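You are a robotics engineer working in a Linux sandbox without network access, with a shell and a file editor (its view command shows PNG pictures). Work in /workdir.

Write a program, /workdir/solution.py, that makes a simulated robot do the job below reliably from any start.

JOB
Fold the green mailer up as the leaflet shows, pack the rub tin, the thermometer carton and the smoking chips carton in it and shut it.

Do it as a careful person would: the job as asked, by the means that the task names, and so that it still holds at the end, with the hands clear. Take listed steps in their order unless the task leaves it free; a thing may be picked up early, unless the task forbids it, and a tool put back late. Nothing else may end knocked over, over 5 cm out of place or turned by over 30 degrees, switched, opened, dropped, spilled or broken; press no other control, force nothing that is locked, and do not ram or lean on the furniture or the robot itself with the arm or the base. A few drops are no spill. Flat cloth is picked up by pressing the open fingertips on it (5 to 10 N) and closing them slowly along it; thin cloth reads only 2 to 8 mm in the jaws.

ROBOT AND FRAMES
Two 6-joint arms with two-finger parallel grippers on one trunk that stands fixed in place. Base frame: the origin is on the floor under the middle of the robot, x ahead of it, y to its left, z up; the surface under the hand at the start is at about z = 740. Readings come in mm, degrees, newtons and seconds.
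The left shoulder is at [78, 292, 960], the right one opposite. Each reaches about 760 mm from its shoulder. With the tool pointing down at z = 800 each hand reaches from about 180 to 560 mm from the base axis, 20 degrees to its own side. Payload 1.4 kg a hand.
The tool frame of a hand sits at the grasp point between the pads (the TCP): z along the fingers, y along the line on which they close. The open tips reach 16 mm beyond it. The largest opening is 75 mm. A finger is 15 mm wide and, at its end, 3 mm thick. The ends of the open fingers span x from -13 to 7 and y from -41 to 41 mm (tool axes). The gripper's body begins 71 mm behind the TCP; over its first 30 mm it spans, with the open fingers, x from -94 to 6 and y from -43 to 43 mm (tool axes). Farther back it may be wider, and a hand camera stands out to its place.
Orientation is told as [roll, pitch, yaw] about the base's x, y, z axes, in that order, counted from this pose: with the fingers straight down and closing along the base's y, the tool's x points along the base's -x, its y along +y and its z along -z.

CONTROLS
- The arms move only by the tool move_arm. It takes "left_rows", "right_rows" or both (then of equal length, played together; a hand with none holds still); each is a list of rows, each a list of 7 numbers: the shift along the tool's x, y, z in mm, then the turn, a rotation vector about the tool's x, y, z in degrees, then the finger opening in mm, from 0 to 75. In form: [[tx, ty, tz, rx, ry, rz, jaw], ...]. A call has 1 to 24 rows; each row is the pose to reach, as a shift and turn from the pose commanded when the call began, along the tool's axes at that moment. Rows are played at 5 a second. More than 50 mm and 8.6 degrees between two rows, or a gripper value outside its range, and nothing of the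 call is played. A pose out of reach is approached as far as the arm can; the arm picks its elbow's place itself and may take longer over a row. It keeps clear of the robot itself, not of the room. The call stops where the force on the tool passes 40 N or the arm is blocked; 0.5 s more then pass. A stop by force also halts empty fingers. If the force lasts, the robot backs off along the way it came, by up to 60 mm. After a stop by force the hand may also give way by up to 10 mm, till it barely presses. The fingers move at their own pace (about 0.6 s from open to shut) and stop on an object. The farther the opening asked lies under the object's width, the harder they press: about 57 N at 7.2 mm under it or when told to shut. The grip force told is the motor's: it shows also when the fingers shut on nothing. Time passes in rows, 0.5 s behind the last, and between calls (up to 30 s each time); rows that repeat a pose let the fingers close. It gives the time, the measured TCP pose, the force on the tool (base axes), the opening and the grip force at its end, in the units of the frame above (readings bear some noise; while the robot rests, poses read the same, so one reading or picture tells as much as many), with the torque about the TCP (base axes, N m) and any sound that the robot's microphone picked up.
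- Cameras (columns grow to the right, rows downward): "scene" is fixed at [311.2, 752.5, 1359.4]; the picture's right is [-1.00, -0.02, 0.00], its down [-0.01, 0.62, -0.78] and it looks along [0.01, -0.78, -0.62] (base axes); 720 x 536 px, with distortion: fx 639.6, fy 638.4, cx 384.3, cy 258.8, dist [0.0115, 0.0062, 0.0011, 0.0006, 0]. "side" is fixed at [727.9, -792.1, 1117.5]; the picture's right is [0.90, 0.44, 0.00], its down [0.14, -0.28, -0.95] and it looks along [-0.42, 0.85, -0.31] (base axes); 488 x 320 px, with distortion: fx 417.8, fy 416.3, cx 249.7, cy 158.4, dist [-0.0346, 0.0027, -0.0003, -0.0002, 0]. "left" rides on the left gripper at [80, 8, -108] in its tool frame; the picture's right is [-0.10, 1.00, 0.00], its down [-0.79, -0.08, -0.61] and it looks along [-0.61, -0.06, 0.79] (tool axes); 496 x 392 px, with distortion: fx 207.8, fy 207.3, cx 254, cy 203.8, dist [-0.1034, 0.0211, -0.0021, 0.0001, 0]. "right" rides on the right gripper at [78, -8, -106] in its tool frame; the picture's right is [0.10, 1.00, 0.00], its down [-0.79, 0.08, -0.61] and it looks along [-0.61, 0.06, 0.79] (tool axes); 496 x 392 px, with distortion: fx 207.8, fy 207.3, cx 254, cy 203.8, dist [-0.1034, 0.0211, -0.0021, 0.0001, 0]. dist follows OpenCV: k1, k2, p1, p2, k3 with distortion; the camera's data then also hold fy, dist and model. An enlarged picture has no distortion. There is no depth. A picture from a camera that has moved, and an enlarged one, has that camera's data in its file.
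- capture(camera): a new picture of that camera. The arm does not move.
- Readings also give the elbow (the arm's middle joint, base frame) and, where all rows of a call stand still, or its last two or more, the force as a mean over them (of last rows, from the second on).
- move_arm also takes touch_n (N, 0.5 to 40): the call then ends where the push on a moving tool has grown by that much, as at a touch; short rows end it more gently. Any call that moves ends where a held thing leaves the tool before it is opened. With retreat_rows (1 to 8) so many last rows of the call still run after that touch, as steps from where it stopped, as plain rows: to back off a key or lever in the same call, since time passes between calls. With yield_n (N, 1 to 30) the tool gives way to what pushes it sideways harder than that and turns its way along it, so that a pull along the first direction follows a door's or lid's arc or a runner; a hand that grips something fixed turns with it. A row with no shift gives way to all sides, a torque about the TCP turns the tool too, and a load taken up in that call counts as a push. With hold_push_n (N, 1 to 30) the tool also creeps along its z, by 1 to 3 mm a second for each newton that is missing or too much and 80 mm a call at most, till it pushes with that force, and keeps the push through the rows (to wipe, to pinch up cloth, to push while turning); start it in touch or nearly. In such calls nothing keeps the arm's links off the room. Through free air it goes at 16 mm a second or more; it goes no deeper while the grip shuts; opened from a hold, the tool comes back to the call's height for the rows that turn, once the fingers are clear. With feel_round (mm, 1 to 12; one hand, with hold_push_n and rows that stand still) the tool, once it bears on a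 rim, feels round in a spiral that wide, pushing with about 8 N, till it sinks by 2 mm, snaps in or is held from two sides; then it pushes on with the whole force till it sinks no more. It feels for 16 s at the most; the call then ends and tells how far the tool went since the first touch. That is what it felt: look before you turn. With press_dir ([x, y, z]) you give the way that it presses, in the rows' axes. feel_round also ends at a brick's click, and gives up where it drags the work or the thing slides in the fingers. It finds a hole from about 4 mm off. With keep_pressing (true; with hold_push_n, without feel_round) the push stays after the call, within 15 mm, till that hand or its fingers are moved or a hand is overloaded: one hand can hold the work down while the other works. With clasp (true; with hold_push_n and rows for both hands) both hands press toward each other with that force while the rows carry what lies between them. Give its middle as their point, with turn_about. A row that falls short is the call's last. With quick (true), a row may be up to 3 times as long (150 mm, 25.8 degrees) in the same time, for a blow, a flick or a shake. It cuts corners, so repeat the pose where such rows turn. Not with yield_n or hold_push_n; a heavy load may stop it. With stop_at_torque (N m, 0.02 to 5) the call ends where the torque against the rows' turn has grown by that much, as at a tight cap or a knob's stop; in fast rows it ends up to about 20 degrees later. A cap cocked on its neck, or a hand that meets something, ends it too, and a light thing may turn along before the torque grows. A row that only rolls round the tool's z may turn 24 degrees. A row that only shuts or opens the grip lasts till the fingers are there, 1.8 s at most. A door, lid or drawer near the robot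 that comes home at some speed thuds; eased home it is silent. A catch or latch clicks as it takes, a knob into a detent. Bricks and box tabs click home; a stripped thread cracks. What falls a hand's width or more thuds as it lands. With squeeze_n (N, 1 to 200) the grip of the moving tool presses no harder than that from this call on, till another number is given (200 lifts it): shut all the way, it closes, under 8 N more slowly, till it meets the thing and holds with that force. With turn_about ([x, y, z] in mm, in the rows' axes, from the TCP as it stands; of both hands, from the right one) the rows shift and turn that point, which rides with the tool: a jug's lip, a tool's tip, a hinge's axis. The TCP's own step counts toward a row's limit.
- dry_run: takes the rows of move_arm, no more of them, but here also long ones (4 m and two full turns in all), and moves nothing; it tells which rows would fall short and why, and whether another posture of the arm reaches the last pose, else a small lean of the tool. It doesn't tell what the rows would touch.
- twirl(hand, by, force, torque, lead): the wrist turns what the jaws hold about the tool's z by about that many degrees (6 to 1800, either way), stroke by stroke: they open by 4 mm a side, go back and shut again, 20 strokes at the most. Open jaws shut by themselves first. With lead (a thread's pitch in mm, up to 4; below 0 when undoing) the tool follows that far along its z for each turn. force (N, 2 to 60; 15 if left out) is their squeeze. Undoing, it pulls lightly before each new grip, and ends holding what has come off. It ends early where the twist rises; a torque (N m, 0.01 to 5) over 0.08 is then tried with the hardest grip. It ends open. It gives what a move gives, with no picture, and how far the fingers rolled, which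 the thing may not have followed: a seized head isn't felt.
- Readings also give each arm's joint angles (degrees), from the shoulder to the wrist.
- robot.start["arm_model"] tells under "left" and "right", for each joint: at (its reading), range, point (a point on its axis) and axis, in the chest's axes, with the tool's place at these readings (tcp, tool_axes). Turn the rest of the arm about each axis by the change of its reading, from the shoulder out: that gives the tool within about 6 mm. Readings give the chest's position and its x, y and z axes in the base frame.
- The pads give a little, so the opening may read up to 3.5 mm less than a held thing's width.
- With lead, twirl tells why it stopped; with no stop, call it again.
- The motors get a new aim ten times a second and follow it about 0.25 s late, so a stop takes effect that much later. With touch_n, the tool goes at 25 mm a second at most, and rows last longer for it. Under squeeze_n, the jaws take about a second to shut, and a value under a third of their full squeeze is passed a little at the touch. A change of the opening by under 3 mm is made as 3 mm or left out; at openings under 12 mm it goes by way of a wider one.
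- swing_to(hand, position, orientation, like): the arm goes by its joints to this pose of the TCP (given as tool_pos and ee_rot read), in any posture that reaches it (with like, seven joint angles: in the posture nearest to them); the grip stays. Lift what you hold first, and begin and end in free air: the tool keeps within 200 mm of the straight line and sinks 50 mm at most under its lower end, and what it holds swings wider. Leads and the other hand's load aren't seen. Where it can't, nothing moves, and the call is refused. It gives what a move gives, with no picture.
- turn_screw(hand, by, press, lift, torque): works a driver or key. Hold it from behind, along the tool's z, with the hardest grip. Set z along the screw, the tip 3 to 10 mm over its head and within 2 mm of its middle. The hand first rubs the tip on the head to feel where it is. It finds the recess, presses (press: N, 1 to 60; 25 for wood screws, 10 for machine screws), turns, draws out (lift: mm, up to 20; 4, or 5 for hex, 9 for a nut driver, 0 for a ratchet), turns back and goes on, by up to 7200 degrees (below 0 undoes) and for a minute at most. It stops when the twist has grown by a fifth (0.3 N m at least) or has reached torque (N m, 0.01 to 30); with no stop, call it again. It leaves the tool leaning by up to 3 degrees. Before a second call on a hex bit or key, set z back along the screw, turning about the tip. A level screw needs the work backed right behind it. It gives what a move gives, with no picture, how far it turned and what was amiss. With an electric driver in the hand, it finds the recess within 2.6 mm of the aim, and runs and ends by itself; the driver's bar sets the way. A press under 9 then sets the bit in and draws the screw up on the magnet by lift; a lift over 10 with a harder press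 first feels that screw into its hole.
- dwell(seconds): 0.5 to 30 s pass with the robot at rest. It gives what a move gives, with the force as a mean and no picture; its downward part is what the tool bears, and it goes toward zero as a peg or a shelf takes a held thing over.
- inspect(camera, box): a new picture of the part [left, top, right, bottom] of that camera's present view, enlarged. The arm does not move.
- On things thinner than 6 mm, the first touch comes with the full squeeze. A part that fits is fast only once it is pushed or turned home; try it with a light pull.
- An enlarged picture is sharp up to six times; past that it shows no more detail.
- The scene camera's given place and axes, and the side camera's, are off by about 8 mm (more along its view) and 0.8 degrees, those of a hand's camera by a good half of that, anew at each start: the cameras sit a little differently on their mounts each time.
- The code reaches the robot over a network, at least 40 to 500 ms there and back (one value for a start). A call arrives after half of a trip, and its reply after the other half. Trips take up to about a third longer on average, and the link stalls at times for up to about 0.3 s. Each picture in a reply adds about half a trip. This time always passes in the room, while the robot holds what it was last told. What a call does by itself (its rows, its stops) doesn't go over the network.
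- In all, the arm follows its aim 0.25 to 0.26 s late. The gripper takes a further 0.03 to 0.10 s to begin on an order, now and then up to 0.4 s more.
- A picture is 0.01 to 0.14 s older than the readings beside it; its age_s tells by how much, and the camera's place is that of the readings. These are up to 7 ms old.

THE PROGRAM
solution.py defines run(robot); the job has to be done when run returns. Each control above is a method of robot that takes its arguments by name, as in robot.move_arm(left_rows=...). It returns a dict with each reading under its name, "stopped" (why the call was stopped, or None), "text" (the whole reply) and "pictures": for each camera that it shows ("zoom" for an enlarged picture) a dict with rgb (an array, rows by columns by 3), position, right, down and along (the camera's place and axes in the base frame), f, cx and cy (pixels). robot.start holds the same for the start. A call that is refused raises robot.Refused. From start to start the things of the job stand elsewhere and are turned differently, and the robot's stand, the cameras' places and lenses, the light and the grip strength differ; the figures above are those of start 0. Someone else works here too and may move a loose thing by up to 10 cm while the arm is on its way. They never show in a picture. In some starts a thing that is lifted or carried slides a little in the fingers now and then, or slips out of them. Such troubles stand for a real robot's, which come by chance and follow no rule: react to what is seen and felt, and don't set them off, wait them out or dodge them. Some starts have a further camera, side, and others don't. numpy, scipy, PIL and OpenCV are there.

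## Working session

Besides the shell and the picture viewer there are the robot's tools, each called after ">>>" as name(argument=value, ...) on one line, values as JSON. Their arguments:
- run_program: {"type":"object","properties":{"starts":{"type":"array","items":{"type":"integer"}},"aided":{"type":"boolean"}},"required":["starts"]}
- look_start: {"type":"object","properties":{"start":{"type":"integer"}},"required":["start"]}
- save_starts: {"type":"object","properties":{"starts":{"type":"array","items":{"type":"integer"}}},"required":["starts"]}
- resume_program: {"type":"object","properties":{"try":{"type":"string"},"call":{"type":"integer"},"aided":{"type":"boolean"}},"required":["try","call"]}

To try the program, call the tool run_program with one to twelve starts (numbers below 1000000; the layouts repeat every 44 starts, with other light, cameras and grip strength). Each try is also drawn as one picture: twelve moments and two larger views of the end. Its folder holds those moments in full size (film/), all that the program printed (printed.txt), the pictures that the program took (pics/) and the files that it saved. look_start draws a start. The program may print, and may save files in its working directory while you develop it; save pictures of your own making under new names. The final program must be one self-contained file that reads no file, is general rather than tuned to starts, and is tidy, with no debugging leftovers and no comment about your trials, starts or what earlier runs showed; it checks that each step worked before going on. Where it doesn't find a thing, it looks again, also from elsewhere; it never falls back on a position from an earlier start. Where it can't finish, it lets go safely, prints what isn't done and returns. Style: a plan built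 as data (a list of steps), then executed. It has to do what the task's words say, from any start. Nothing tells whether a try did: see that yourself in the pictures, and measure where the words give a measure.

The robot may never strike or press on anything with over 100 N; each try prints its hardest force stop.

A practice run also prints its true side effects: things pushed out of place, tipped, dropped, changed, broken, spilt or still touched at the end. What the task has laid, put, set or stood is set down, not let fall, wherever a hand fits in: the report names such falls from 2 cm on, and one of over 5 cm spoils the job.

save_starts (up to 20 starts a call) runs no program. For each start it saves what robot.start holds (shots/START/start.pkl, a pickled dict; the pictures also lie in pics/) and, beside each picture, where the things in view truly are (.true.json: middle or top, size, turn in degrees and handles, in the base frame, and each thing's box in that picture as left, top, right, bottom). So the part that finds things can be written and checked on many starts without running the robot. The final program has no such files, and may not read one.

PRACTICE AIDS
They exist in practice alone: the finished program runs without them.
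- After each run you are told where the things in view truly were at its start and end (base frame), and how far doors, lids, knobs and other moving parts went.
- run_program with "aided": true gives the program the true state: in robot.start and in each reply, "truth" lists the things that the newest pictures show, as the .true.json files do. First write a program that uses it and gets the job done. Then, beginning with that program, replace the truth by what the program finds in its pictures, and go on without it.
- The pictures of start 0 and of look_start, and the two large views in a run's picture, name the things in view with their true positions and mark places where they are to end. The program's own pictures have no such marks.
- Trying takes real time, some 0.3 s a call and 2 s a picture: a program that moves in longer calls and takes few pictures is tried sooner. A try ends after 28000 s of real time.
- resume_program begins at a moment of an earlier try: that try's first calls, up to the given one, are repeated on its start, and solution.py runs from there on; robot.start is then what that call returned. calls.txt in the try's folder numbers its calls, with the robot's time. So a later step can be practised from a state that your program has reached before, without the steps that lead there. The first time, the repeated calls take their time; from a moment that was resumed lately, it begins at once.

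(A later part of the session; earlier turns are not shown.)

```bash
cd /workdir && wc -l p/*.py && cat p/f_fold.py
```

```text
   165 p/a_geom.py
   106 p/b_model.py
   347 p/c_vision.py
   335 p/d_rig.py
    95 p/e_setup.py
   584 p/f_fold.py
   224 p/g_lid.py
   343 p/g_things.py
    72 p/h_plan.py
    64 p/z_dev.py
  2335 total
# ---------------------------------------------------------------- bringing the mailer to its place

# Places for the box's middle: the best x for the arms, and the depth needed between it and the leaflet.
FLAT_PLACE, BACK_PLACE, FRONT_PLACE, WORK_PLACE = (372, 315), (378, 240), (441, 0), (430, 0)


def place_for(rig, place, turn=0):
    return on_table(min(place[0], rig.free_to - place[1]), 0, turn - 90)


def is_at(rig, goal, distance, angle):
    return all(np.less(apart(rig.box, goal), (distance, angle)))


def sliding_path(rig, goal):
    """Places of the blank from here to the goal, turning about its middle and keeping off the leaflet."""
    start, end = apply(rig.box, BLANK_MIDDLE), apply(goal, BLANK_MIDDLE)
    turn = wrapped(yaw_of(goal) - yaw_of(rig.box))
    limit = max(rig.free_to - 15, *(apply(B, BLANK_RIM)[:, 0].max() for B in (rig.box, goal)))
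    count = int(max(np.linalg.norm(end - start) / 14, abs(turn) / 4)) + 1
    path = []
    for t in np.linspace(0, 1, count + 1):
        B = pose(start + t * (end - start), rot("z", yaw_of(rig.box) + t * turn)) @ pose(-BLANK_MIDDLE, np.eye(3))
        path.append(shifted(B, [min(0, limit - apply(B, BLANK_RIM)[:, 0].max()), 0, 0]))
    return path


def sliding_tilt(hand, point):
    return np.clip((from_shoulder(hand, point)[0] - 400) / 5, 0, 35)


def sliding_axes(rig, hand, point):
    """The hand leans off the walls once they stand, and else as its reach needs."""
    if walls_begun(rig):
        return aimed(-115 * HANDS[hand], 33, -90 * HANDS[hand])
    return aimed(from_shoulder(hand, point)[1], sliding_tilt(hand, point), 0)


def walls_begun(rig):
    return max(rig.angles.get("front", 0), rig.angles.get("back", 0)) > 5


def choose_stroke(rig, path):
    """The two points of the blank that the hands can take farthest along the path, and how far that is."""
    if walls_begun(rig):
        spots = np.array([(-210, 0, 5.0), (210, 0, 5.0)])
    else:
        outline = BLANK.astype(np.float32)
        spots = np.array([(x, y, 5.0) for x in np.arange(-210.0, 211, 35) for y in np.arange(-90.0, 270, 30)
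                          if cv2.pointPolygonTest(outline, (x, y), True) > 27])
    places = np.array([apply(B, spots) for B in path[:17]])
    fine = {hand: np.array([[p[0] > 285 + 1.3 * sliding_tilt(hand, p) and from_shoulder(hand, p)[0] < 585
                             and s * p[1] > -110 for p in points] for points in places])
            for hand, s in HANDS.items()}
    gap = places[:, :, None, 1] - places[:, None, :, 1]
    steps = np.cumprod(fine["left"][:, :, None] & fine["right"][:, None] & (gap > 150), 0).sum(0)
    off_middle = np.linalg.norm((spots[:, None] + spots) / 2 - BLANK_MIDDLE, axis=2)
    merit = 100 * steps + np.minimum(gap[0], 260) / 4 - off_middle / 4
    left, right = np.unravel_index(merit.argmax(), merit.shape)
    return {"left": places[:steps[left, right], left], "right": places[:steps[left, right], right]}


def carried_along(before, after):
    """The motion on the table that takes a pair of points to another."""
    (x0, y0, _), (x1, y1, _) = before[1] - before[0], after[1] - after[0]
    R = rot("z", np.degrees(np.arctan2(y1, x1) - np.arctan2(y0, x0)))
    return pose((np.mean(after, 0) - R @ np.mean(before, 0)) * [1, 1, 0], R)


def slide(rig, place):
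    """Slides and turns the blank under a fingertip of each hand to its place for the next fold."""
    goal = place_for(rig, place)
    for _ in range(16):
        rig.look(*HANDS, "scene", slack=(15, 5), **{name: 3 for name in ("front", "back") if name in rig.angles})
        if is_at(rig, goal, 11, 3.5):
            return
        path = sliding_path(rig, goal)
        tracks = choose_stroke(rig, path)
        if len(tracks["left"]) < 2:
            raise Trouble("the hands do not reach the blank")
        ways = {hand: [rig.from_base(placed(point, sliding_axes(rig, hand, point))) for point in track]
                for hand, track in tracks.items()}
        rig.move(**{hand: way[0].moved(0, 0, 110) for hand, way in ways.items()}, jaw=0, squeeze_n=20)
        ends = drag(rig, 7.5, **ways)
        lift(rig, *HANDS, up=110)
        rig.move(**rig.goal, jaw=75, hold=3)
        rig.box = carried_along([tracks[hand][0] for hand in HANDS], [ends[hand] for hand in HANDS]) @ rig.box
    raise Trouble("the blank does not slide to its place")


# ---------------------------------------------------------------- the front and the back wall

ACROSS_FLAP = np.array([[0, 0, -1.0], [-1, 0, 0], [0, 1, 0]])  # fingers in a panel's plane, from its right


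def on_flap(angles, flap, x, y, slant, back_off=0.0):
    """The fingers on both faces of a flap, reaching in from the right at a slant."""
    F = frames(angles)[flap]
    R = F[:3, :3] @ rot("z", slant) @ ACROSS_FLAP
    return placed(apply(F, [x, y, 1.5]) - back_off * R[:, 2], R)


@dataclass
class Handle:
    """The light flap by which a flat wall is taken off the table, and how the right hand works on it."""
    flap: str
    crease: float  # X of its crease
    edge: tuple  # the middle of its outer edge
    lean: float  # of the hand that pinches it up
    roll: float
    slant: float  # of the hand that grips it


HANDLES = {"back": Handle("right_wing", 82, (144.2, 182), lean=30, roll=30, slant=-8),
           "front": Handle("right_front_ear", 90, (137.5, -82), lean=18, roll=25, slant=-29)}


def hold_flat(rig):
    """The left hand holds the blank's left side down with both fingertips."""
    press(rig, 26, left=placed([-215, 0, 5], leaning(33, 0, 0), HEEL).opened(66))


def let_flat_go(rig):
    lift(rig, "left")
    park(rig, "left")


def follow_hold(rig, hand_before, box_before):
    """The blank goes where the soft arm that holds it gives way to."""
    hand = rig.tool("left")
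    R = rot("z", 1.15 * rotvec(hand[:3, :3] @ hand_before[:3, :3].T)[2])
    x, y, _ = apply(hand, HEEL) + R @ (box_before[:3, 3] - apply(hand_before, HEEL))
    rig.box = pose([x, y, TABLE], R @ box_before[:3, :3])


def pinch_up(rig, handle):
    """Bends a flat flap up: one fingertip presses beside its crease, the other bears on its edge, and the hand rolls."""
    outer, inner = np.array([6.5, -37.5, 16]), np.array([6.5, 39, 16])

    def axes(roll):
        return rot("y", -roll) @ leaning(0, handle.lean, 90) @ rot("z", 4)

    def over(height):
        return placed([*handle.edge, height], axes(-5), outer).moved(3, 0, 0)

    def rolled(roll, newtons, outer_share=0.0, inward=0.0):
        return replace(placed([*foot, 5], axes(roll), inner), force=np.array([-inward, 0, -newtons]),
                       at=inner + outer_share * (outer - inner))

    def slope(way):
        return np.degrees(np.arcsin(way.T[2, :3] @ (outer - inner) / 76.5))

    rig.go("right", [over(70), over(14)], jaw=75, hold=3)
    rig.look("right", pivot=outer, slack=(10, 3))
    rig.exactly("right", over(8), axes=(1, 1, 0))
    rig.go("right", over(0).pressing(2), step=4, hold=1)
    rig.go("right", replace(over(0).moved(-3, 0, 0), force=np.array([-4.5, 0, -2])), step=4, hold=2)
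    foot = apply(rig.now("right").T, inner)[:2]
    rig.go("right", [rolled(-3, newtons, 0.5, 2) for newtons in (4, 12)], step=4, hold=1)
    level = slope(rig.now("right")) - slope(rolled(0, 0))
    rig.go("right", rolled(level, 25, 0.11), step=10, hold=2)
    rig.go("right", rig.goal["right"], jaw=handle.edge[0] - handle.crease - 12, squeeze_n=6, hold=3)
    rig.go("right", [rolled(level + roll, 24) for roll in np.linspace(3, handle.roll, 6)], hold=1)
    #D trace(rig, "pinched", "right")
    rig.go("right", rolled(level + handle.roll, 6), jaw=75, hold=1)
    rig.go("right", rolled(level + handle.roll - 4, 0).moved(10, 0, 25), step=15)


def lift_wall(rig, wall):
    """Slides a finger under the wall's bent flap, grips the flap and swings the wall up by it."""
    handle = HANDLES[wall]

    def at(angle, back_off=0.0):
        return on_flap({wall: angle, handle.flap: 30}, handle.flap, handle.crease + 24, handle.edge[1],
                       handle.slant, back_off)

    low = at(0).moved(0, 0, 6)  # the lower of the parted fingers skims the table
    rig.go("right", [low.moved(65, 0, 80), low.moved(55, 0, 12)], jaw=36, hold=3)
    rig.look("right", slack=(8, 3), **{handle.flap: 4})
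    rig.exactly("right", low.moved(50, 0, 2))
    rig.go("right", [low.moved(30, 0, 0), low.moved(-8, 0, 0), at(0).moved(-4, 0, 0).opened(22)], step=10, hold=1)
    #D trace(rig, "under", "right")
    rig.go("right", at(0), jaw=0, squeeze_n=30, hold=4)
    #D trace(rig, "gripped", "right")
    rig.go("right", [replace(at(angle), force=on_panel({wall: angle}, wall, 0, 0)[1])
                     for angle in np.linspace(0, 56, 11)[1:]], hold=2)
    #D trace(rig, "lifted", "right")
    rig.go("right", [at(angle) for angle in np.linspace(56, 20, 6)[1:]])
    rig.go("right", at(20), jaw=36, hold=2)
    rig.go("right", [at(20, 45), at(20, 45).moved(25, 0, 60)])
    rig.angles.update({wall: 16, handle.flap: 12})


def start_wall(rig, wall):
    """Gives a flat wall its first bend, so that a finger can get behind it. The left hand stays on the blank."""
    handle = HANDLES[wall]
    park(rig, *HANDS)
    if rig.angles.get(wall, 0) < 8:
        rig.look(*HANDS, back=3, lid=2)
    hold_flat(rig)
    for _ in range(7):
        rig.look("right", "scene", guesses=({}, {wall: 0}, {wall: 25}), lid=3, **{"back": 3, wall: 8, handle.flap: 8})
        if rig.angles[wall] > 8:
            return
        if rig.angles[handle.flap] < 6:
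            pinch_up(rig, handle)
            rig.angles[handle.flap] = 6
        else:
            lift_wall(rig, wall)
        park(rig, "right")
    raise Trouble(f"the {wall} wall does not come off the table")


def behind_lid(angle, radius=195, x=52):
    """The shut fingers, reaching in from the right, behind the back wall and lid at this angle."""
    heading, tilt, spin = keyed(angle, [(13, 155, 60, 75), (70, 162, 60, 90), (90, 165, 60, 110),
                                        (130, 171, 45, 150), (170, 178, 30, 178)])
    c, s = cs(angle)
    R = aimed(heading, tilt, spin)
    gap = 6 + 22 * max(0, -R[:, 2] @ [0, -s, c]) / abs(R[0, 2])
    return placed([x, 51.5 + radius * c + gap * s, max(7, 1.5 + radius * s - gap * c)], R)


def lid_elevation(rig):
    """The angle about the back crease at which the lid's flap is, sag included."""
    _, y, z = on_panel(rig.angles, "tuck", 0, 246.5)[0]
    return np.degrees(np.arctan2(z, y - 51.5))


def look_behind_lid(rig):
    elevation = lid_elevation(rig)
    rig.go("right", [placed([190, 110, 80 + elevation], aimed(160, 60, 75)),
                     behind_lid(max(10, elevation - 5), x=150)], jaw=0, squeeze_n=20, hold=3)
    back = rig.angles["back"]
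    rig.look("right", "scene", guesses=({}, {"back": back - 8}, {"back": back + 8}), back=6, lid=3, tuck=2)


def swing_lid(rig, top):
    """Swings the back wall up by a finger behind the lid's flap."""
    before = rig.tool("left"), rig.box
    start = max(2.5, lid_elevation(rig) - 10)
    rig.go("right", [behind_lid(start + 3.5, x=105), behind_lid(start, x=100), behind_lid(start, x=60)], step=12)
    angles = np.arange(top, start + 4, -7)[::-1]
    for part in np.array_split(angles, len(angles) // 7 + 1):
        rig.go("right", [behind_lid(a, x=np.interp(a, [10, 40], [60, 48])) for a in part], step=20, hold=1)
        follow_hold(rig, *before)
    #D trace(rig, "swung", "right")


def start_back_wall(rig):
    """Bends the back wall half way up, which takes the lid well off the table."""
    start_wall(rig, "back")
    look_behind_lid(rig)
    swing_lid(rig, 120)
    rig.go("right", [behind_lid(a, x=48) for a in range(110, 45, -10)] + [behind_lid(48, x=175)], step=25)
    park(rig, "right")
    rig.look("right", "scene", guesses=({"back": 52}, {"back": 35}, {}), back=10, lid=4, tuck=2, right_wing=5)
    if rig.angles["back"] < 35:
        raise Trouble("the back wall fell back")
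    let_flat_go(rig)


def start_front_wall(rig):
    start_wall(rig, "front")
    let_flat_go(rig)


def bear_down(rig, s, effort):
    """Overbends the back (s = 1) or front wall (s = -1) under the finger, since the crease springs back.

    The effort is the angle to go to; what it has over 170 degrees is made up by holding on for longer.
    """
    start = rig.now("right")
    origin = apply(start.T, HEEL)
    radius = np.hypot(s * origin[1] - 51.5, origin[2] - 1.5)
    for force in np.arange(4, 27, 1.5):
        _, y, z = apply(rig.now("right").T, HEEL)
        angle = np.degrees(np.arctan2(max(0, z - 1.5), s * y - 51.5))
        if angle > min(effort, 173) - 1.5:
            break
        along, across = cs(min(158, angle + 4, effort - 4))
        push = np.array([0, -0.7 * s * across, along])
        point = [origin[0], s * (51.5 + radius * along), 1.5 + radius * across]
        rig.go("right", replace(placed(point, start.T[:3, :3], HEEL), force=force * push / np.linalg.norm(push)),
               step=8, hold=1)
    rig.wait(np.clip(1.5 * (effort - angle), 1, 30))
    #D trace(rig, f"bear {effort:.0f} a={angle:.0f} f={force}", "right")
    rig.go("right", rig.now("right"), step=10)


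def set_wall(rig, wall, overbend, upright):
    """Overbends a wall, a little more each time, until it stands by itself at the angle upright."""
    park(rig, *HANDS)
    rig.look(*HANDS, "scene", guesses=({}, {wall: 55}, {wall: 80}), front=5, back=5, lid=3)
    if rig.angles[wall] > upright - 3:
        return
    hold_flat(rig)
    ears = {f"{side}_{wall}_ear": 10 for side in HANDS}
    guesses = [{wall: angle, **dict.fromkeys(ears, bend)}
               for angle, bend in ((80, -10), (90, -25), (100, -45), (55, 0))]
    effort = 155
    for _ in range(6):
        overbend(rig, effort)
        park(rig, "right")
        rig.look("right", "scene", guesses=guesses, lid=4, **{"front": 3, "back": 3, wall: 8}, **ears)
        if rig.angles[wall] > upright - 3:
            break
        effort += min(20, (upright - rig.angles[wall]) / 0.6)
    let_flat_go(rig)
    if rig.angles[wall] < upright - 8:
        raise Trouble(f"the {wall} wall does not stay up")


def overbend_back(rig, effort):
    look_behind_lid(rig)
    swing_lid(rig, 130)
    rig.go("right", [behind_lid(128, 160, 48), behind_lid(130, 125, 45), behind_lid(135, 80, 40)], step=15, hold=1)
    bear_down(rig, 1, effort)
    rig.go("right", [behind_lid(a, 90, 45) for a in (140, 125, 110)]
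           + [behind_lid(100, 150), behind_lid(90), behind_lid(75), behind_lid(75, x=175)], step=25)


def before_front(angle, push=0.0):
    """The fingers against the front wall's edge, and from 65 degrees on against its face."""
    c, s = cs(angle)
    outward, normal = np.array([0, -c, s]), np.array([0, s, c])
    over = 15 * np.clip((angle - 65) / 15, 0, 1)
    way = placed(np.array([-10, -51.5, 1.5]) + (71.5 - over) * outward - 1.5 * normal,
                 leaning(-28, np.interp(angle, [10, 90], [22, 15]), 180), np.array([3, -3.8, 2 + over]))
    return replace(way, force=push * normal - np.interp(angle, [30, 70], [1.5, 0]) * outward)


def overbend_front(rig, effort):
    def apart_from_wall():
        return before_front(np.clip(rig.angles["front"], 17, 60)).pressing(0).moved(0, -16, -2)

    rig.go("right", [apart_from_wall().moved(40, -10, 90), apart_from_wall().moved(0, 0, 20)],
           jaw=0, squeeze_n=20, hold=3)
    rig.look("right", front=2, back=3)
    rig.exactly("right", apart_from_wall())
    start = rig.angles["front"]
    rig.go("right", [before_front(a, np.clip(0.5 + 0.1 * (a - start), 0, 3.4))
                     for a in np.arange(130, np.clip(start, 15, 60), -6)[::-1]], step=10, hold=1)
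    bear_down(rig, -1, effort)
    rig.go("right", [before_front(a).pressing(0) for a in np.linspace(135, 70, 6)], step=15)
    rig.go("right", placed([60, -85, 120], leaning(-28, 15, 180), HEEL))


# ---------------------------------------------------------------- the ears and the side walls

def on_front_wall(rig, angle, lean=0):
    """The fingers stay above the things in the box, and the wrist beside the lid's flap once that is bent."""
    x, tilt = (40, 52) if rig.angles.get("tuck", 0) > 20 else (50, 30)
    point = on_panel({"front": angle}, "front", x, -105 if rig.packed else -98, 1.5)[0]
    return placed(point, leaning(-tilt, max(lean, 90 - angle), 180))


def clamp_front(rig, hand, newtons, turn=0):
    """Grips the front wall upright, brings the box to the working place by it, and holds it down."""
    way, upright = on_front_wall(rig, rig.angles["front"]), on_front_wall(rig, 90)
    shy = on_front_wall(rig, rig.angles["front"], lean=9)  # the wrist comes down in front of the lid, not on it
    rig.as_right(hand, [shy.moved(0, 0, 60), shy, way], jaw=28 if rig.packed else 40, hold=1)
    rig.as_right(hand, way, jaw=0, squeeze_n=25, hold=3)
    rig.as_right(hand, upright, step=6)
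    rig.angles["front"] = 90
    if not is_at(rig, place_for(rig, WORK_PLACE, turn), 8, 2.5):
        start, rig.box = rig.box, place_for(rig, WORK_PLACE, turn)
        way = for_hand(hand, upright)
        rig.go(hand, [replace(way, T=inv(rig.box) @ between(start, rig.box, t) @ way.T) for t in (0.25, 0.5, 0.75, 1)],
               step=10, turn=3, hold=2)
    rig.as_right(hand, upright.pressing(newtons), step=6, hold=1)


def unclamp(rig, hand):
    here = rig.now(hand)
    rig.go(hand, [rig.goal[hand].pressing(0)], step=8)
    rig.go(hand, rig.goal[hand], jaw=24 if rig.packed else 30, hold=2)
    rig.go(hand, rig.goal[hand].moved(*(-45 * here.T[:3, 2] + 35 * UP)))
    park(rig, hand)


def centre_box(rig, turn=0):
    """Brings the box to the working place, turned to the left by this angle, unless it is there."""
    for _ in range(5):
        if is_at(rig, place_for(rig, WORK_PLACE, turn), 20, 6):
            return
        now = turn_of(rig.box)
        goal = 0 if now * turn < 0 and abs(now) > 15 else turn
        hand = "left" if now + goal > 15 else "right"
        park(rig, *HANDS)
        clamp_front(rig, hand, 0, goal)
        unclamp(rig, hand)
        look_at_lid(rig, front=3)
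    raise Trouble("the box does not slide to its place")


def against_ear(wall, wall_angle, angle, push=0.0, gap=0.0, radius=38):
    """The shut fingers low on the outer face of a right ear."""
    if wall == "back":
        y, downward = 78, push * np.interp(angle, [30, 90], [0, 0.3])
        R = aimed(*keyed(angle, [(0, 178, 58, 100), (70, 165, 57, 80), (170, 130, 56, 48)]))
    else:
        y, downward = -69.5, 0
        R = aimed(*keyed(angle, [(0, 120, 32, 18), (70, 150, 26, 18), (170, 200, 20, 18)]))
    ear = f"right_{wall}_ear"
    point, normal = on_panel({wall: wall_angle, ear: angle}, ear, 90 + radius, y)
    facing = np.tanh(3 * normal @ R)
    way = placed(point - gap * normal, R, np.array([0.5 + 6 * facing[0], 3.3 * facing[1], 17.5]))
    return replace(way, force=push * normal - downward * UP)


def push_ear(rig, hand, wall):
    """Pushes an ear round nearly flat onto its wall; it springs back to a right angle."""
    ear, wall_angle = f"{hand}_{wall}_ear", rig.angles[wall]
    start = rig.angles[ear] - (0 if rig.angles[ear] < 10 else 10)

    def at(angle, **options):
        pushed_back = np.interp(angle, [60, 120, 170], [0, 9, 13]) * (wall == "back")
        return against_ear(wall, np.interp(angle, [0, 60], [wall_angle, 88]) - pushed_back, angle, **options)

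    if wall == "back":
        before = [placed([200, 20, 90], aimed(165, 45, 85)), at(min(start, 0), gap=18, radius=80).moved(0, 0, 10)]
        after = placed([160, 5, 40], aimed(165, 55, 80))
    else:
        before = [placed([170, -50, 100], aimed(150, 25, 30)), at(min(start, 0), gap=18).moved(0, 0, 55)]
        after = at(62, gap=3).moved(0, 0, 70)
    rig.as_right(hand, before + [at(min(start, 0), gap=18)], jaw=0, squeeze_n=20, hold=1)
    rig.as_right(hand, [at(a, push=np.interp(a, [100, 150], [2.3, 3]) * (a >= start))
                        for a in np.arange(168, min(start, 0) - 5, -10)[::-1]], step=10, hold=2)
    #D trace(rig, "ear", hand)
    rig.as_right(hand, [at(a) for a in np.linspace(168, 70, 7)], step=15)
    rig.as_right(hand, after)
    rig.angles[ear] = 86


def fold_ears(rig, hand):
    """Folds in both ears of one side while the other hand holds the front wall."""
    holder = OTHER[hand]
    park(rig, *HANDS)
    rig.look(*HANDS, front=4, back=4, lid=3)
    clamp_front(rig, holder, 18)
    ears = {wall: f"{hand}_{wall}_ear" for wall in ("back", "front")}
    guesses = [{ear: angle for ear in ears.values()} for angle in (-10, -35)] + [{}]
    for _ in range(4):
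        rig.look(hand, guesses=guesses, back=5, lid=3, **{ear: 10 for ear in ears.values()})
        open_ears = [wall for wall, ear in ears.items() if rig.angles[ear] < 68]
        if not open_ears:
            unclamp(rig, holder)
            return
        guesses = [{}] + [{ears[wall]: rig.angles[ears[wall]]} for wall in open_ears]
        for wall in open_ears:
            push_ear(rig, hand, wall)
        park(rig, hand)
    raise Trouble(f"the {hand} ears do not stay in")


def straighten_back(rig):
    """Where work on its ears has left the back wall leaning out, a finger behind the lid brings it upright."""
    park(rig, *HANDS)
    for top in (106, 112, 118, None):
        rig.look(*HANDS, "scene", guesses=({}, {"back": 80}, {"back": 68}), front=3, back=6, lid=3)
        if rig.angles["back"] > (86 if top else 82):
            return
        if top is None:
            raise Trouble("the back wall does not stay upright")
        clamp_front(rig, "left", 16)
        start = lid_elevation(rig) - 10
        rig.go("right", [behind_lid(start, x=170), behind_lid(start, x=55)], jaw=0, squeeze_n=20)
        rig.go("right", [behind_lid(angle) for angle in np.linspace(start, top, 7)], step=20, hold=5)
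        #D trace(rig, "nudged", "right")
        rig.go("right", [behind_lid(95), behind_lid(80), behind_lid(80, x=175)], step=25)
        park(rig, "right")
        unclamp(rig, "left")
        rig.angles["back"] = 90


# stage: outer wall's angle, inner wall's bend, place of the finger on it, the hand's two leans, opening
ROLL = [(0, 5, 4, 49, 60, 0, 0), (1, 16, 12, 49, 58, 0, 0), (2, 35, 15, 49, 52, 6, 0),
        (3, 60, 15, 48, 42, 15, 0), (4, 86, 17, 48, 32, 25, 40), (5, 90, 52, 48, 24, 32, 72),
        (6, 90, 92, 49, 16, 32, 0), (7, 90, 120, 51, 7, 32, 0), (8, 90, 145, 53, 0, 32, 0),
        (9, 90, 165, 55, -5, 32, 0), (10, 90, 180, 57, -7, 32, 0)]


def rolling(stage):
    """The leading finger carries the inner wall up and over; the trailing one then backs the outer wall."""
    outer, bend, radius, tilt, lean, jaw = keyed(stage, ROLL)

    def direction(angle):
        return np.array([cs(angle)[0], 0, cs(angle)[1]])

    along, normal = direction(outer + bend), direction(outer + bend + 90)
    point = np.array([93.2, -5, 1.5]) + 71.1 * direction(outer) + 7 * direction(outer + bend / 3) + radius * along
    point -= normal * (1.5 + (69.3 - radius) * np.tan(np.radians(max(0, 90 - tilt - outer - bend))))
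    if stage > 5:
        span = 94.7 + np.interp(stage, [5, 6, 7], [30, 4, -2]) - point[0]
        c, s = cs(tilt)
        jaw = min(72, span / c if tilt > 0 else span * c - (72 - point[2]) * s)
    R = rot("y", tilt) @ leaning(0, lean, 90)
    at = np.array([np.interp(stage, [1, 4], [0.5, 5]), jaw / 2 + 1.7 + 1.7 * np.tanh(3 * normal @ R[:, 1]), 17.5])
    if stage <= 6:
        force = np.interp(stage, [3, 5], [1.6, 2.5]) * normal + np.interp(stage, [2, 3, 5, 6], [-1.5, 0, 0, 1]) * along
    else:
        force = np.array([np.interp(stage, [6, 8], [-1, 0]), 0, -3.5])
    return replace(placed(point, R, at), force=force, jaw=jaw)


def get_under_side(rig, hand):
    """The holding hand tips the box, so that this hand's fingers can slide under the flat side."""
    holder = OTHER[hand]
    edge = np.array([-93.0 * HANDS[holder], 0, 0])
    level = replace(rig.now(holder), T=rig.goal[holder].T)

    def tipped(angle):
        return replace(level, T=turned(rot("y", -angle * HANDS[holder]), edge) @ level.T)

    def flat_hand(x, z):
        return placed([x, 0, z], rot("z", -10) @ leaning(-60, 0, 90))

    rig.go(holder, [level, tipped(4.5), tipped(9)], step=8)
    rig.as_right(hand, [flat_hand(275, 90), flat_hand(265, 12)], jaw=0, squeeze_n=40, hold=1)
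    #D trace(rig, "tipped", hand)
    rig.as_right(hand, flat_hand(220, 9), step=15, hold=1)
    held = replace(level, at=apply(inv(level.T), edge + [0, -50, 0]))
    rig.go(holder, [tipped(4.5), level, held.pressing(14)], step=8, hold=1)


def take_curled_side(rig, hand, outer, bend):
    """Takes a side that has sprung back between the fingers and stands it up. Gives the stage of the roll."""
    stage = np.interp(bend, [key[2] for key in ROLL[6:]], [key[0] for key in ROLL[6:]])
    way = rolling(stage).pressing(0)

    def at(angle):
        return replace(way, T=turned(rot("y", 90 - angle), np.array([93.2, 0, 1.5])) @ way.T)

    wide = at(outer).opened(min(75, way.jaw + 24))
    rig.as_right(hand, [wide.moved(*(-60 * wide.T[:3, 2])), wide], step=20, hold=1)
    rig.as_right(hand, [at(angle) for angle in np.linspace(outer, 90, 6)], step=10, hold=1)
    return stage


def seat_tab(rig, hand):
    """Squeezes the rolled side flat and presses it down, harder each time, till its tab has clicked home."""
    here = replace(rig.now(hand), at=rig.goal[hand].at)
    for squeeze, push in ((8, 12), (14, 20), (20, 25)):
        rig.go(hand, here, jaw=0, squeeze_n=squeeze, hold=5)
        rig.go(hand, here.pressing(push), step=5, hold=2)
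        #D trace(rig, f"seat {push}", hand)
        if rig.clicks > rig.clicks_before[hand]:
            break
    rig.go(hand, here, step=8)
    rig.go(hand, here, jaw=40, hold=2)
    rig.go(hand, here.moved(0, -30, 90))


def roll_side(rig, hand):
    """Raises a side's outer wall and rolls its inner wall over the ears, till the tab sits in its slot."""
    holder = OTHER[hand]
    outer, ridge, inner = creases = [f"{hand}_{part}" for part in ("outer", "ridge", "inner")]
    shapes = [dict(zip(creases, angles))
              for angles in ((90, 82, 98), (0, 0, 0), (45, 10, 10), (35, 50, 60), (55, 40, 70))]
    if hand in rig.clicks_before:
        park(rig, *HANDS)
        rig.look(*HANDS, "scene", guesses=[{**shape, "back": back} for shape in shapes for back in (90, 72)],
                 front=4, back=6, lid=3, **dict.fromkeys(creases, 10))
    if rig.clicks == rig.clicks_before.setdefault(hand, rig.clicks):
        straighten_back(rig)
        clamp_front(rig, holder, 14)
        rig.look(hand, slack=(6, 3), front=2, back=2, **dict.fromkeys(creases, 3))
        stage = 0
        if rig.angles[ridge] + rig.angles[inner] > 60:
            stage = take_curled_side(rig, hand, rig.angles[outer], rig.angles[ridge] + rig.angles[inner])
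        else:
            get_under_side(rig, hand)
        for part in np.array_split(np.linspace(stage, 10, 31)[1:], 3):
            rig.as_right(hand, [rolling(stage) for stage in part], step=14, hold=1)
            #D trace(rig, f"roll {part[-1]:.0f}", hand)
        seat_tab(rig, hand)
        park(rig, hand)
        unclamp(rig, holder)
    if rig.clicks == rig.clicks_before[hand]:
        raise Trouble(f"the {hand} side did not lock")
    rig.angles.update(shapes[0])
```

```bash
cd /workdir && cat p/g_lid.py p/h_plan.py
```

```text
# ---------------------------------------------------------------- the lid

def look_at_lid(rig, guesses=({},), **free):
    park(rig, *HANDS)
    rig.look(*HANDS, *rig.fixed, guesses=guesses, slack=(12, 4), **{"back": 2, "lid": 4, **free})


def tuck_is_bent(rig):
    """Parked fingers hide the lid's flap, so the hands tilt to look at it."""
    park(rig, *HANDS)
    rig.both(placed([185, -40, 220], leaning(-52, 24, 160), HEEL), jaw=75, hold=4)
    rig.look(*HANDS, *rig.fixed, guesses=[{"tuck": angle} for angle in (0, 25, 52)], back=2, lid=4, tuck=8)
    return rig.angles["tuck"] > 38


def bend_tuck(rig):
    """Gives the lid's front flap a first bend. Bent more, it would no longer hold the lid shut."""
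    if tuck_is_bent(rig):
        return
    look_at_lid(rig)
    centre_box(rig)
    angles = dict(rig.angles)

    def at(tuck, newtons=0.0, back_off=0.0):
        back, lid = keyed(tuck, [(0, angles["back"], angles["lid"]), (60, 86, -2)])
        way = on_flap({"back": back, "lid": lid, "tuck": tuck}, "tuck", 48, 262.2, 14).moved(back_off, 0, 0)
        return replace(way, force=newtons * np.array([0, 0.35, -1]))

    start = angles["tuck"]
    rig.as_right("left", [at(start, back_off=55), at(start)], jaw=40, hold=1)
    rig.as_right("left", at(start), jaw=0, squeeze_n=25, hold=3)
    rig.as_right("left", [at(a, np.interp(a, [0, 15], [2, 5])) for a in np.linspace(start, 98, 14)], hold=1)
    rig.wait(25)
    #D trace(rig, "bent", "left")
    rig.as_right("left", [at(a, np.interp(a, [55, 98], [0, 5])) for a in np.linspace(98, 55, 7)])
    rig.as_right("left", at(55), jaw=40, hold=2)
    rig.as_right("left", at(55, back_off=55))
    if not tuck_is_bent(rig):
        raise Trouble("the lid's flap did not take the bend")


WINGS = [f"{hand}_wing" for hand in HANDS]


def astride_wing(angles, wing, push=0.0, gap=0.0):
    """One finger on the wing's outer face; the other comes up behind the lid as the wing folds over."""
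    point, normal = on_panel({**angles, "right_wing": wing}, "right_wing", 125, 168)
    point = point - (1.5 + gap) * normal
    lid = frames(angles)["lid"]
    height = apply(inv(lid), point)[2]
    jaw = np.clip(height + np.interp(wing, [90, 120, 170], [12, 3, -2]), 7, 58) if wing >= 90 else 56
    R = lid[:3, :3] @ rot("x", -90) @ aimed(180, 78, 180)
    way = placed(point, R, np.array([0.5, -np.sign(R[1, 1]) * (jaw / 2 + 1.6), 17]))
    return replace(way, force=np.array([-push, 0, -0.3 * push]), jaw=jaw)


def twist_wings(rig, peak, rest, slant):
    """Grips both of the lid's wings, so that the box stays where it is, bends them to peak and follows them back."""
    angles = dict(rig.angles)

    def at(share, end=peak, back_off=0.0):
        """Each hand, this share of the way from its wing's present angle to the end."""
        shapes = [{**angles, "right_wing": max(-2, angles[wing]) * (1 - share) + end * share} for wing in WINGS]
        return {hand: for_hand(hand, on_flap(shape, "right_wing", 122, 176, slant, back_off))
                for hand, shape in zip(HANDS, shapes)}

    def through(ways, newtons):
        rig.move(**{hand: [way[hand].pressing(newtons) for way in ways] for hand in HANDS}, hold=1)

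    rig.move(**at(0, back_off=60), jaw=40)
    rig.move(**at(0), hold=1)
    rig.move(**at(0), jaw=0, squeeze_n=20, hold=3)
    through([at(share) for share in np.linspace(0, 1, 14)], 1)
    #D trace(rig, "bent", *HANDS)
    through([at(1, end) for end in np.linspace(peak, rest, 7)], 0)
    rig.move(**at(1, rest), jaw=30, hold=2)
    rig.move(**at(1, rest, 50))
    rig.angles.update(dict.fromkeys(WINGS, rest))
    look_at_lid(rig, ({}, *({wing: angles[wing]} for wing in WINGS)), back=4, **dict.fromkeys(WINGS, 8))


def spread_wings(rig):
    """Bends the wings a little backward, out of the way of the sides that are to swing up past them."""
    look_at_lid(rig, back=4, **dict.fromkeys(WINGS, 6))
    twist_wings(rig, -26, -6, 45)
    if max(rig.angles[wing] for wing in WINGS) > 3:
        raise Trouble("a wing stays in the way of the sides")


def start_wings(rig):
    look_at_lid(rig, ({}, dict.fromkeys(WINGS, 45)), **dict.fromkeys(WINGS, 8))
    if min(rig.angles[wing] for wing in WINGS) < 28:
        centre_box(rig)
        twist_wings(rig, 91, 45, 18)
    if min(rig.angles[wing] for wing in WINGS) < 28:
        raise Trouble("a wing did not take the bend")


def finish_wings(rig):
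    """Squeezes both wings over onto the lid; they spring back to a right angle."""
    for seconds in (3, 15, 30, None):
        look_at_lid(rig, ({}, dict.fromkeys(WINGS, 45), dict.fromkeys(WINGS, 85)), **dict.fromkeys(WINGS, 8))
        start = min(rig.angles[wing] for wing in WINGS)
        if start > 76:
            return
        if seconds is None:
            raise Trouble("the wings do not stay in")
        centre_box(rig)
        rig.both(astride_wing(rig.angles, start).moved(45, 0, 14), hold=3)
        rig.look(*HANDS, lid=4, **dict.fromkeys(WINGS, 6))
        angles = dict(rig.angles)
        rig.both(astride_wing(angles, start, gap=6), squeeze_n=15, hold=1)
        for first, last in ((start, 90), (90, 130), (130, 165)):
            rig.both([astride_wing(angles, a, np.interp(a, [46, 90, 130, 150, 170], [0, 2.8, 3.5, 3, 0]))
                      for a in np.linspace(first, last, 6)], step=10, hold=2)
        rig.wait(seconds)
        #D trace(rig, "wings", *HANDS)
        rig.both([astride_wing(angles, a) for a in np.linspace(160, 90, 6)]
                 + [astride_wing(angles, 90).moved(70, 0, 21)], step=15)
        rig.angles.update(dict.fromkeys(WINGS, 88))


def on_tuck(angles, lid, tuck, lean, jaw):
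    """The front finger on the flap's outer face, with the rear finger behind the lid."""
    point = on_panel({**angles, "lid": lid, "tuck": tuck}, "tuck", 0, 269.2)[0]
    R = leaning(-35, lean, 180)
    side = -np.sign(R[1, 1]) * (jaw / 2 + np.interp(lid + tuck, [70, 130], [2, 0]))
    return placed(point, R, np.array([5, side, 17.5])).opened(jaw)


def over_corner(angles, lid, depth, jaw):
    """The rear finger flat on the lid, this far from the flap's crease; the front finger holds the flap in."""
    point = on_panel({**angles, "lid": lid}, "lid", 0, 222.2 - depth)[0]
    R = leaning(-35, lid, 180)
    return placed(point, R, np.array([5, np.sign(R[1, 1]) * (jaw / 2 + 0.3), 17.5])).opened(jaw)


def on_lid(angles, lid):
    """A fingertip of the left hand on the lid."""
    point = on_panel({**angles, "lid": lid}, "lid", -48, 192.2)[0]
    return placed(point + 2.5 * UP, leaning(25, 10, 0), TIP + 1.5 * UP)


def take_lid(rig):
    """Wedges the lid's corner between the right fingers, the flap bent in. Gives the depth of the grip."""
    angles = dict(rig.angles)
    lid, tuck = angles["lid"], angles["tuck"]
    near = on_tuck(angles, lid, tuck - 12, 16, 72)
    rig.go("right", [near.moved(110, 0, 35), near.moved(0, 3, 25), near], squeeze_n=15, hold=1)
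    # stage: lid, flap, the hand's lean, push, its direction, opening
    keys = [(0, lid, tuck, 16, 0, -30, 72), (1, lid + 4, tuck + 15, 14, 2, -22, 72),
            (2, lid + 6, max(80, tuck + 20), 10, 3, -4, 68), (3, lid + 6, 104, 6, 3, 2, 60)]
    ways = []
    for stage in np.linspace(0, 3, 10):
        lid_now, tuck_now, lean, push, direction, jaw = keyed(stage, keys)
        c, s = cs(direction)
        ways.append(replace(on_tuck(angles, lid_now, tuck_now, lean, jaw), force=push * np.array([0, s, -c])))
    rig.go("right", ways, step=10, hold=2)
    #D trace(rig, "push", "right")
    depth = 16.5
    rig.go("right", over_corner(angles, lid + 7, depth - 4, 52).pressing(3), step=5)
    for _ in range(4):
        way = over_corner(angles, lid + 7, depth, 45).pressing(3)
        rig.go("right", way, step=4, hold=2)
        _, y, z = apply(rig.now("right").T, way.at)
        lack = 22.5 - (99.7 - np.hypot(y - 51.5, z - 72.5))
        if abs(lack) < 1.5:
            break
        depth += np.clip(lack, -6, 6)
    rig.go("right", over_corner(angles, lid + 7, depth, 41).pressing(3), hold=2)
    #D trace(rig, f"wedge {depth:.0f}", "right")
    rig.angles.update(lid=lid + 7, tuck=120)
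    return depth


def finger_on_lid(rig):
    way = on_lid(rig.angles, min(rig.angles["lid"], 90))
    rig.go("left", [way.moved(0, 0, 45), way.moved(0, 0, 6)], jaw=0, hold=1)
    rig.go("left", on_lid(rig.angles, np.clip(rig.angles["lid"], 61, 90)).pressing(4), step=4, hold=2)
    #D trace(rig, "second", "left")


def turn_lid_down(rig):
    """The right hand turns the lid till its flap is in the box, and hands it over to a left fingertip."""
    centre_box(rig)
    depth = take_lid(rig)
    rig.look("left", *rig.fixed, guesses=({}, {"lid": 28, "tuck": 85}, {"lid": 42, "tuck": 68}), lid=5, tuck=8)
    if rig.angles["tuck"] < 95:
        raise Trouble("the lid's flap slipped from the fingers")
    for first, last in ((rig.angles["lid"], 33), (33, 55)):
        rig.go("right", [over_corner(rig.angles, a, depth, 41).pressing(np.interp(a, [10, 25], [3, 4]))
                         for a in np.linspace(first, last, 6)], step=8, hold=2)
        #D trace(rig, f"turn {last}", "right")
    rig.angles["lid"] = 60
    rig.look("left", *rig.fixed, slack=(10, 3), lid=6, tuck=8)
    finger_on_lid(rig)
    angles, lid = rig.angles, rig.angles["lid"]
    off = -2 * frames(angles)["lid"][:3, 2]
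    rig.go("right", [over_corner(angles, lid, d, jaw).moved(*off) for d, jaw in ((14, 44), (4, 46), (-12, 46))],
           step=8, hold=1)
    #D trace(rig, "let go", "left")
    rig.go("right", over_corner(angles, lid, -12, 50).moved(60, -30, 50))
    park(rig, "right")


def shut_lid(rig):
    """The lid has no catch: it is held down till its crease has set, and then its flap holds it."""
    ajar = [{}, {"lid": 75, "tuck": 95}, *({"lid": lid, "tuck": 55} for lid in (5, 30, 55, 80))]
    look_at_lid(rig, ajar, lid=6, tuck=8, **dict.fromkeys(WINGS, 5))
    if rig.angles["lid"] < 60:
        turn_lid_down(rig)
    else:
        finger_on_lid(rig)
    for angle, newtons in ((75, 4), (86, 5), (90, 10)):
        rig.go("left", on_lid(rig.angles, angle).pressing(newtons), step=6, hold=1)
    #D trace(rig, "pressed", "left")
    rig.wait(25)
    lift(rig, "left", up=90)
    rig.angles.update(lid=90, tuck=90)
    look_at_lid(rig, ajar, lid=8, tuck=8)
    if rig.angles["lid"] < 85:
        raise Trouble("the lid does not stay shut")


# ---------------------------------------------------------------- the plan

@dataclass
class Step:
    """A part of the job. It checks its own work, and raises Trouble if that is not right."""
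    name: str
    action: Callable
    arguments: tuple = ()
    tries: int = 3


PLAN = [
    Step("find the mailer", find_blank),
    Step("calibrate the arms", calibrate),
    Step("find the things", survey),
    Step("clear the blank's way", clear_away, (room_to_slide, room_to_fold)),
    Step("bring the blank before the robot", slide, (FLAT_PLACE,)),
    Step("clear the room for folding", clear_away, (room_to_fold,)),
    Step("start the back wall", start_back_wall),
    Step("slide the blank on", slide, (BACK_PLACE,)),
    Step("stand the back wall up", set_wall, ("back", overbend_back, 86)),
    Step("bend the lid's wings back", spread_wings),
    Step("slide the blank to the working place", slide, (FRONT_PLACE,)),
    Step("start the front wall", start_front_wall),
    Step("stand the front wall up", set_wall, ("front", overbend_front, 89.5)),
    Step("fold the right ears in", fold_ears, ("right",)),
    Step("fold the left ears in", fold_ears, ("left",)),
    Step("roll the right side over", roll_side, ("right",), tries=4),
    Step("roll the left side over", roll_side, ("left",), tries=4),
    Step("straighten the back wall", straighten_back),
    *(Step(f"pack the {name}", pack, (name,), tries=4) for name in THINGS),
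    Step("turn the box back", face_box),
    Step("bend the lid's flap", bend_tuck),
    Step("start the lid's wings", start_wings),
    Step("fold the lid's wings", finish_wings),
    Step("shut the lid", shut_lid),
    Step("take the hands away", stand_back),
]


def recover(rig):
    """Frees the hands after a trouble, without letting anything fall."""
    if rig.held:
        with suppress(Trouble, rig.robot.Refused):
            put_back(rig)
    let_go(rig)


def carry_out(rig, step):
    """Tries a step until it has worked; returns the last trouble if it never did."""
    trouble = None
    for _ in range(step.tries):
        try:
            #D begin(rig, step)
            step.action(rig, *step.arguments)
            return None
        except Exception as error:
            trouble = error
            #D log("  TROUBLE", str(error)[:200] if isinstance(error, Trouble) else "CRASH " + traceback.format_exc()[-700:], tell(rig))
            recover(rig)
    return trouble


def run(robot):
    rig = Rig(robot)
    for number, step in enumerate(PLAN):
        trouble = carry_out(rig, step)
        if trouble is not None:
            print(f"Could not {step.name}: {trouble}.")
            print("Not done: " + "; ".join(left.name for left in PLAN[number:]) + ".")
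            return
    print("The mailer is folded, packed and shut.")
```

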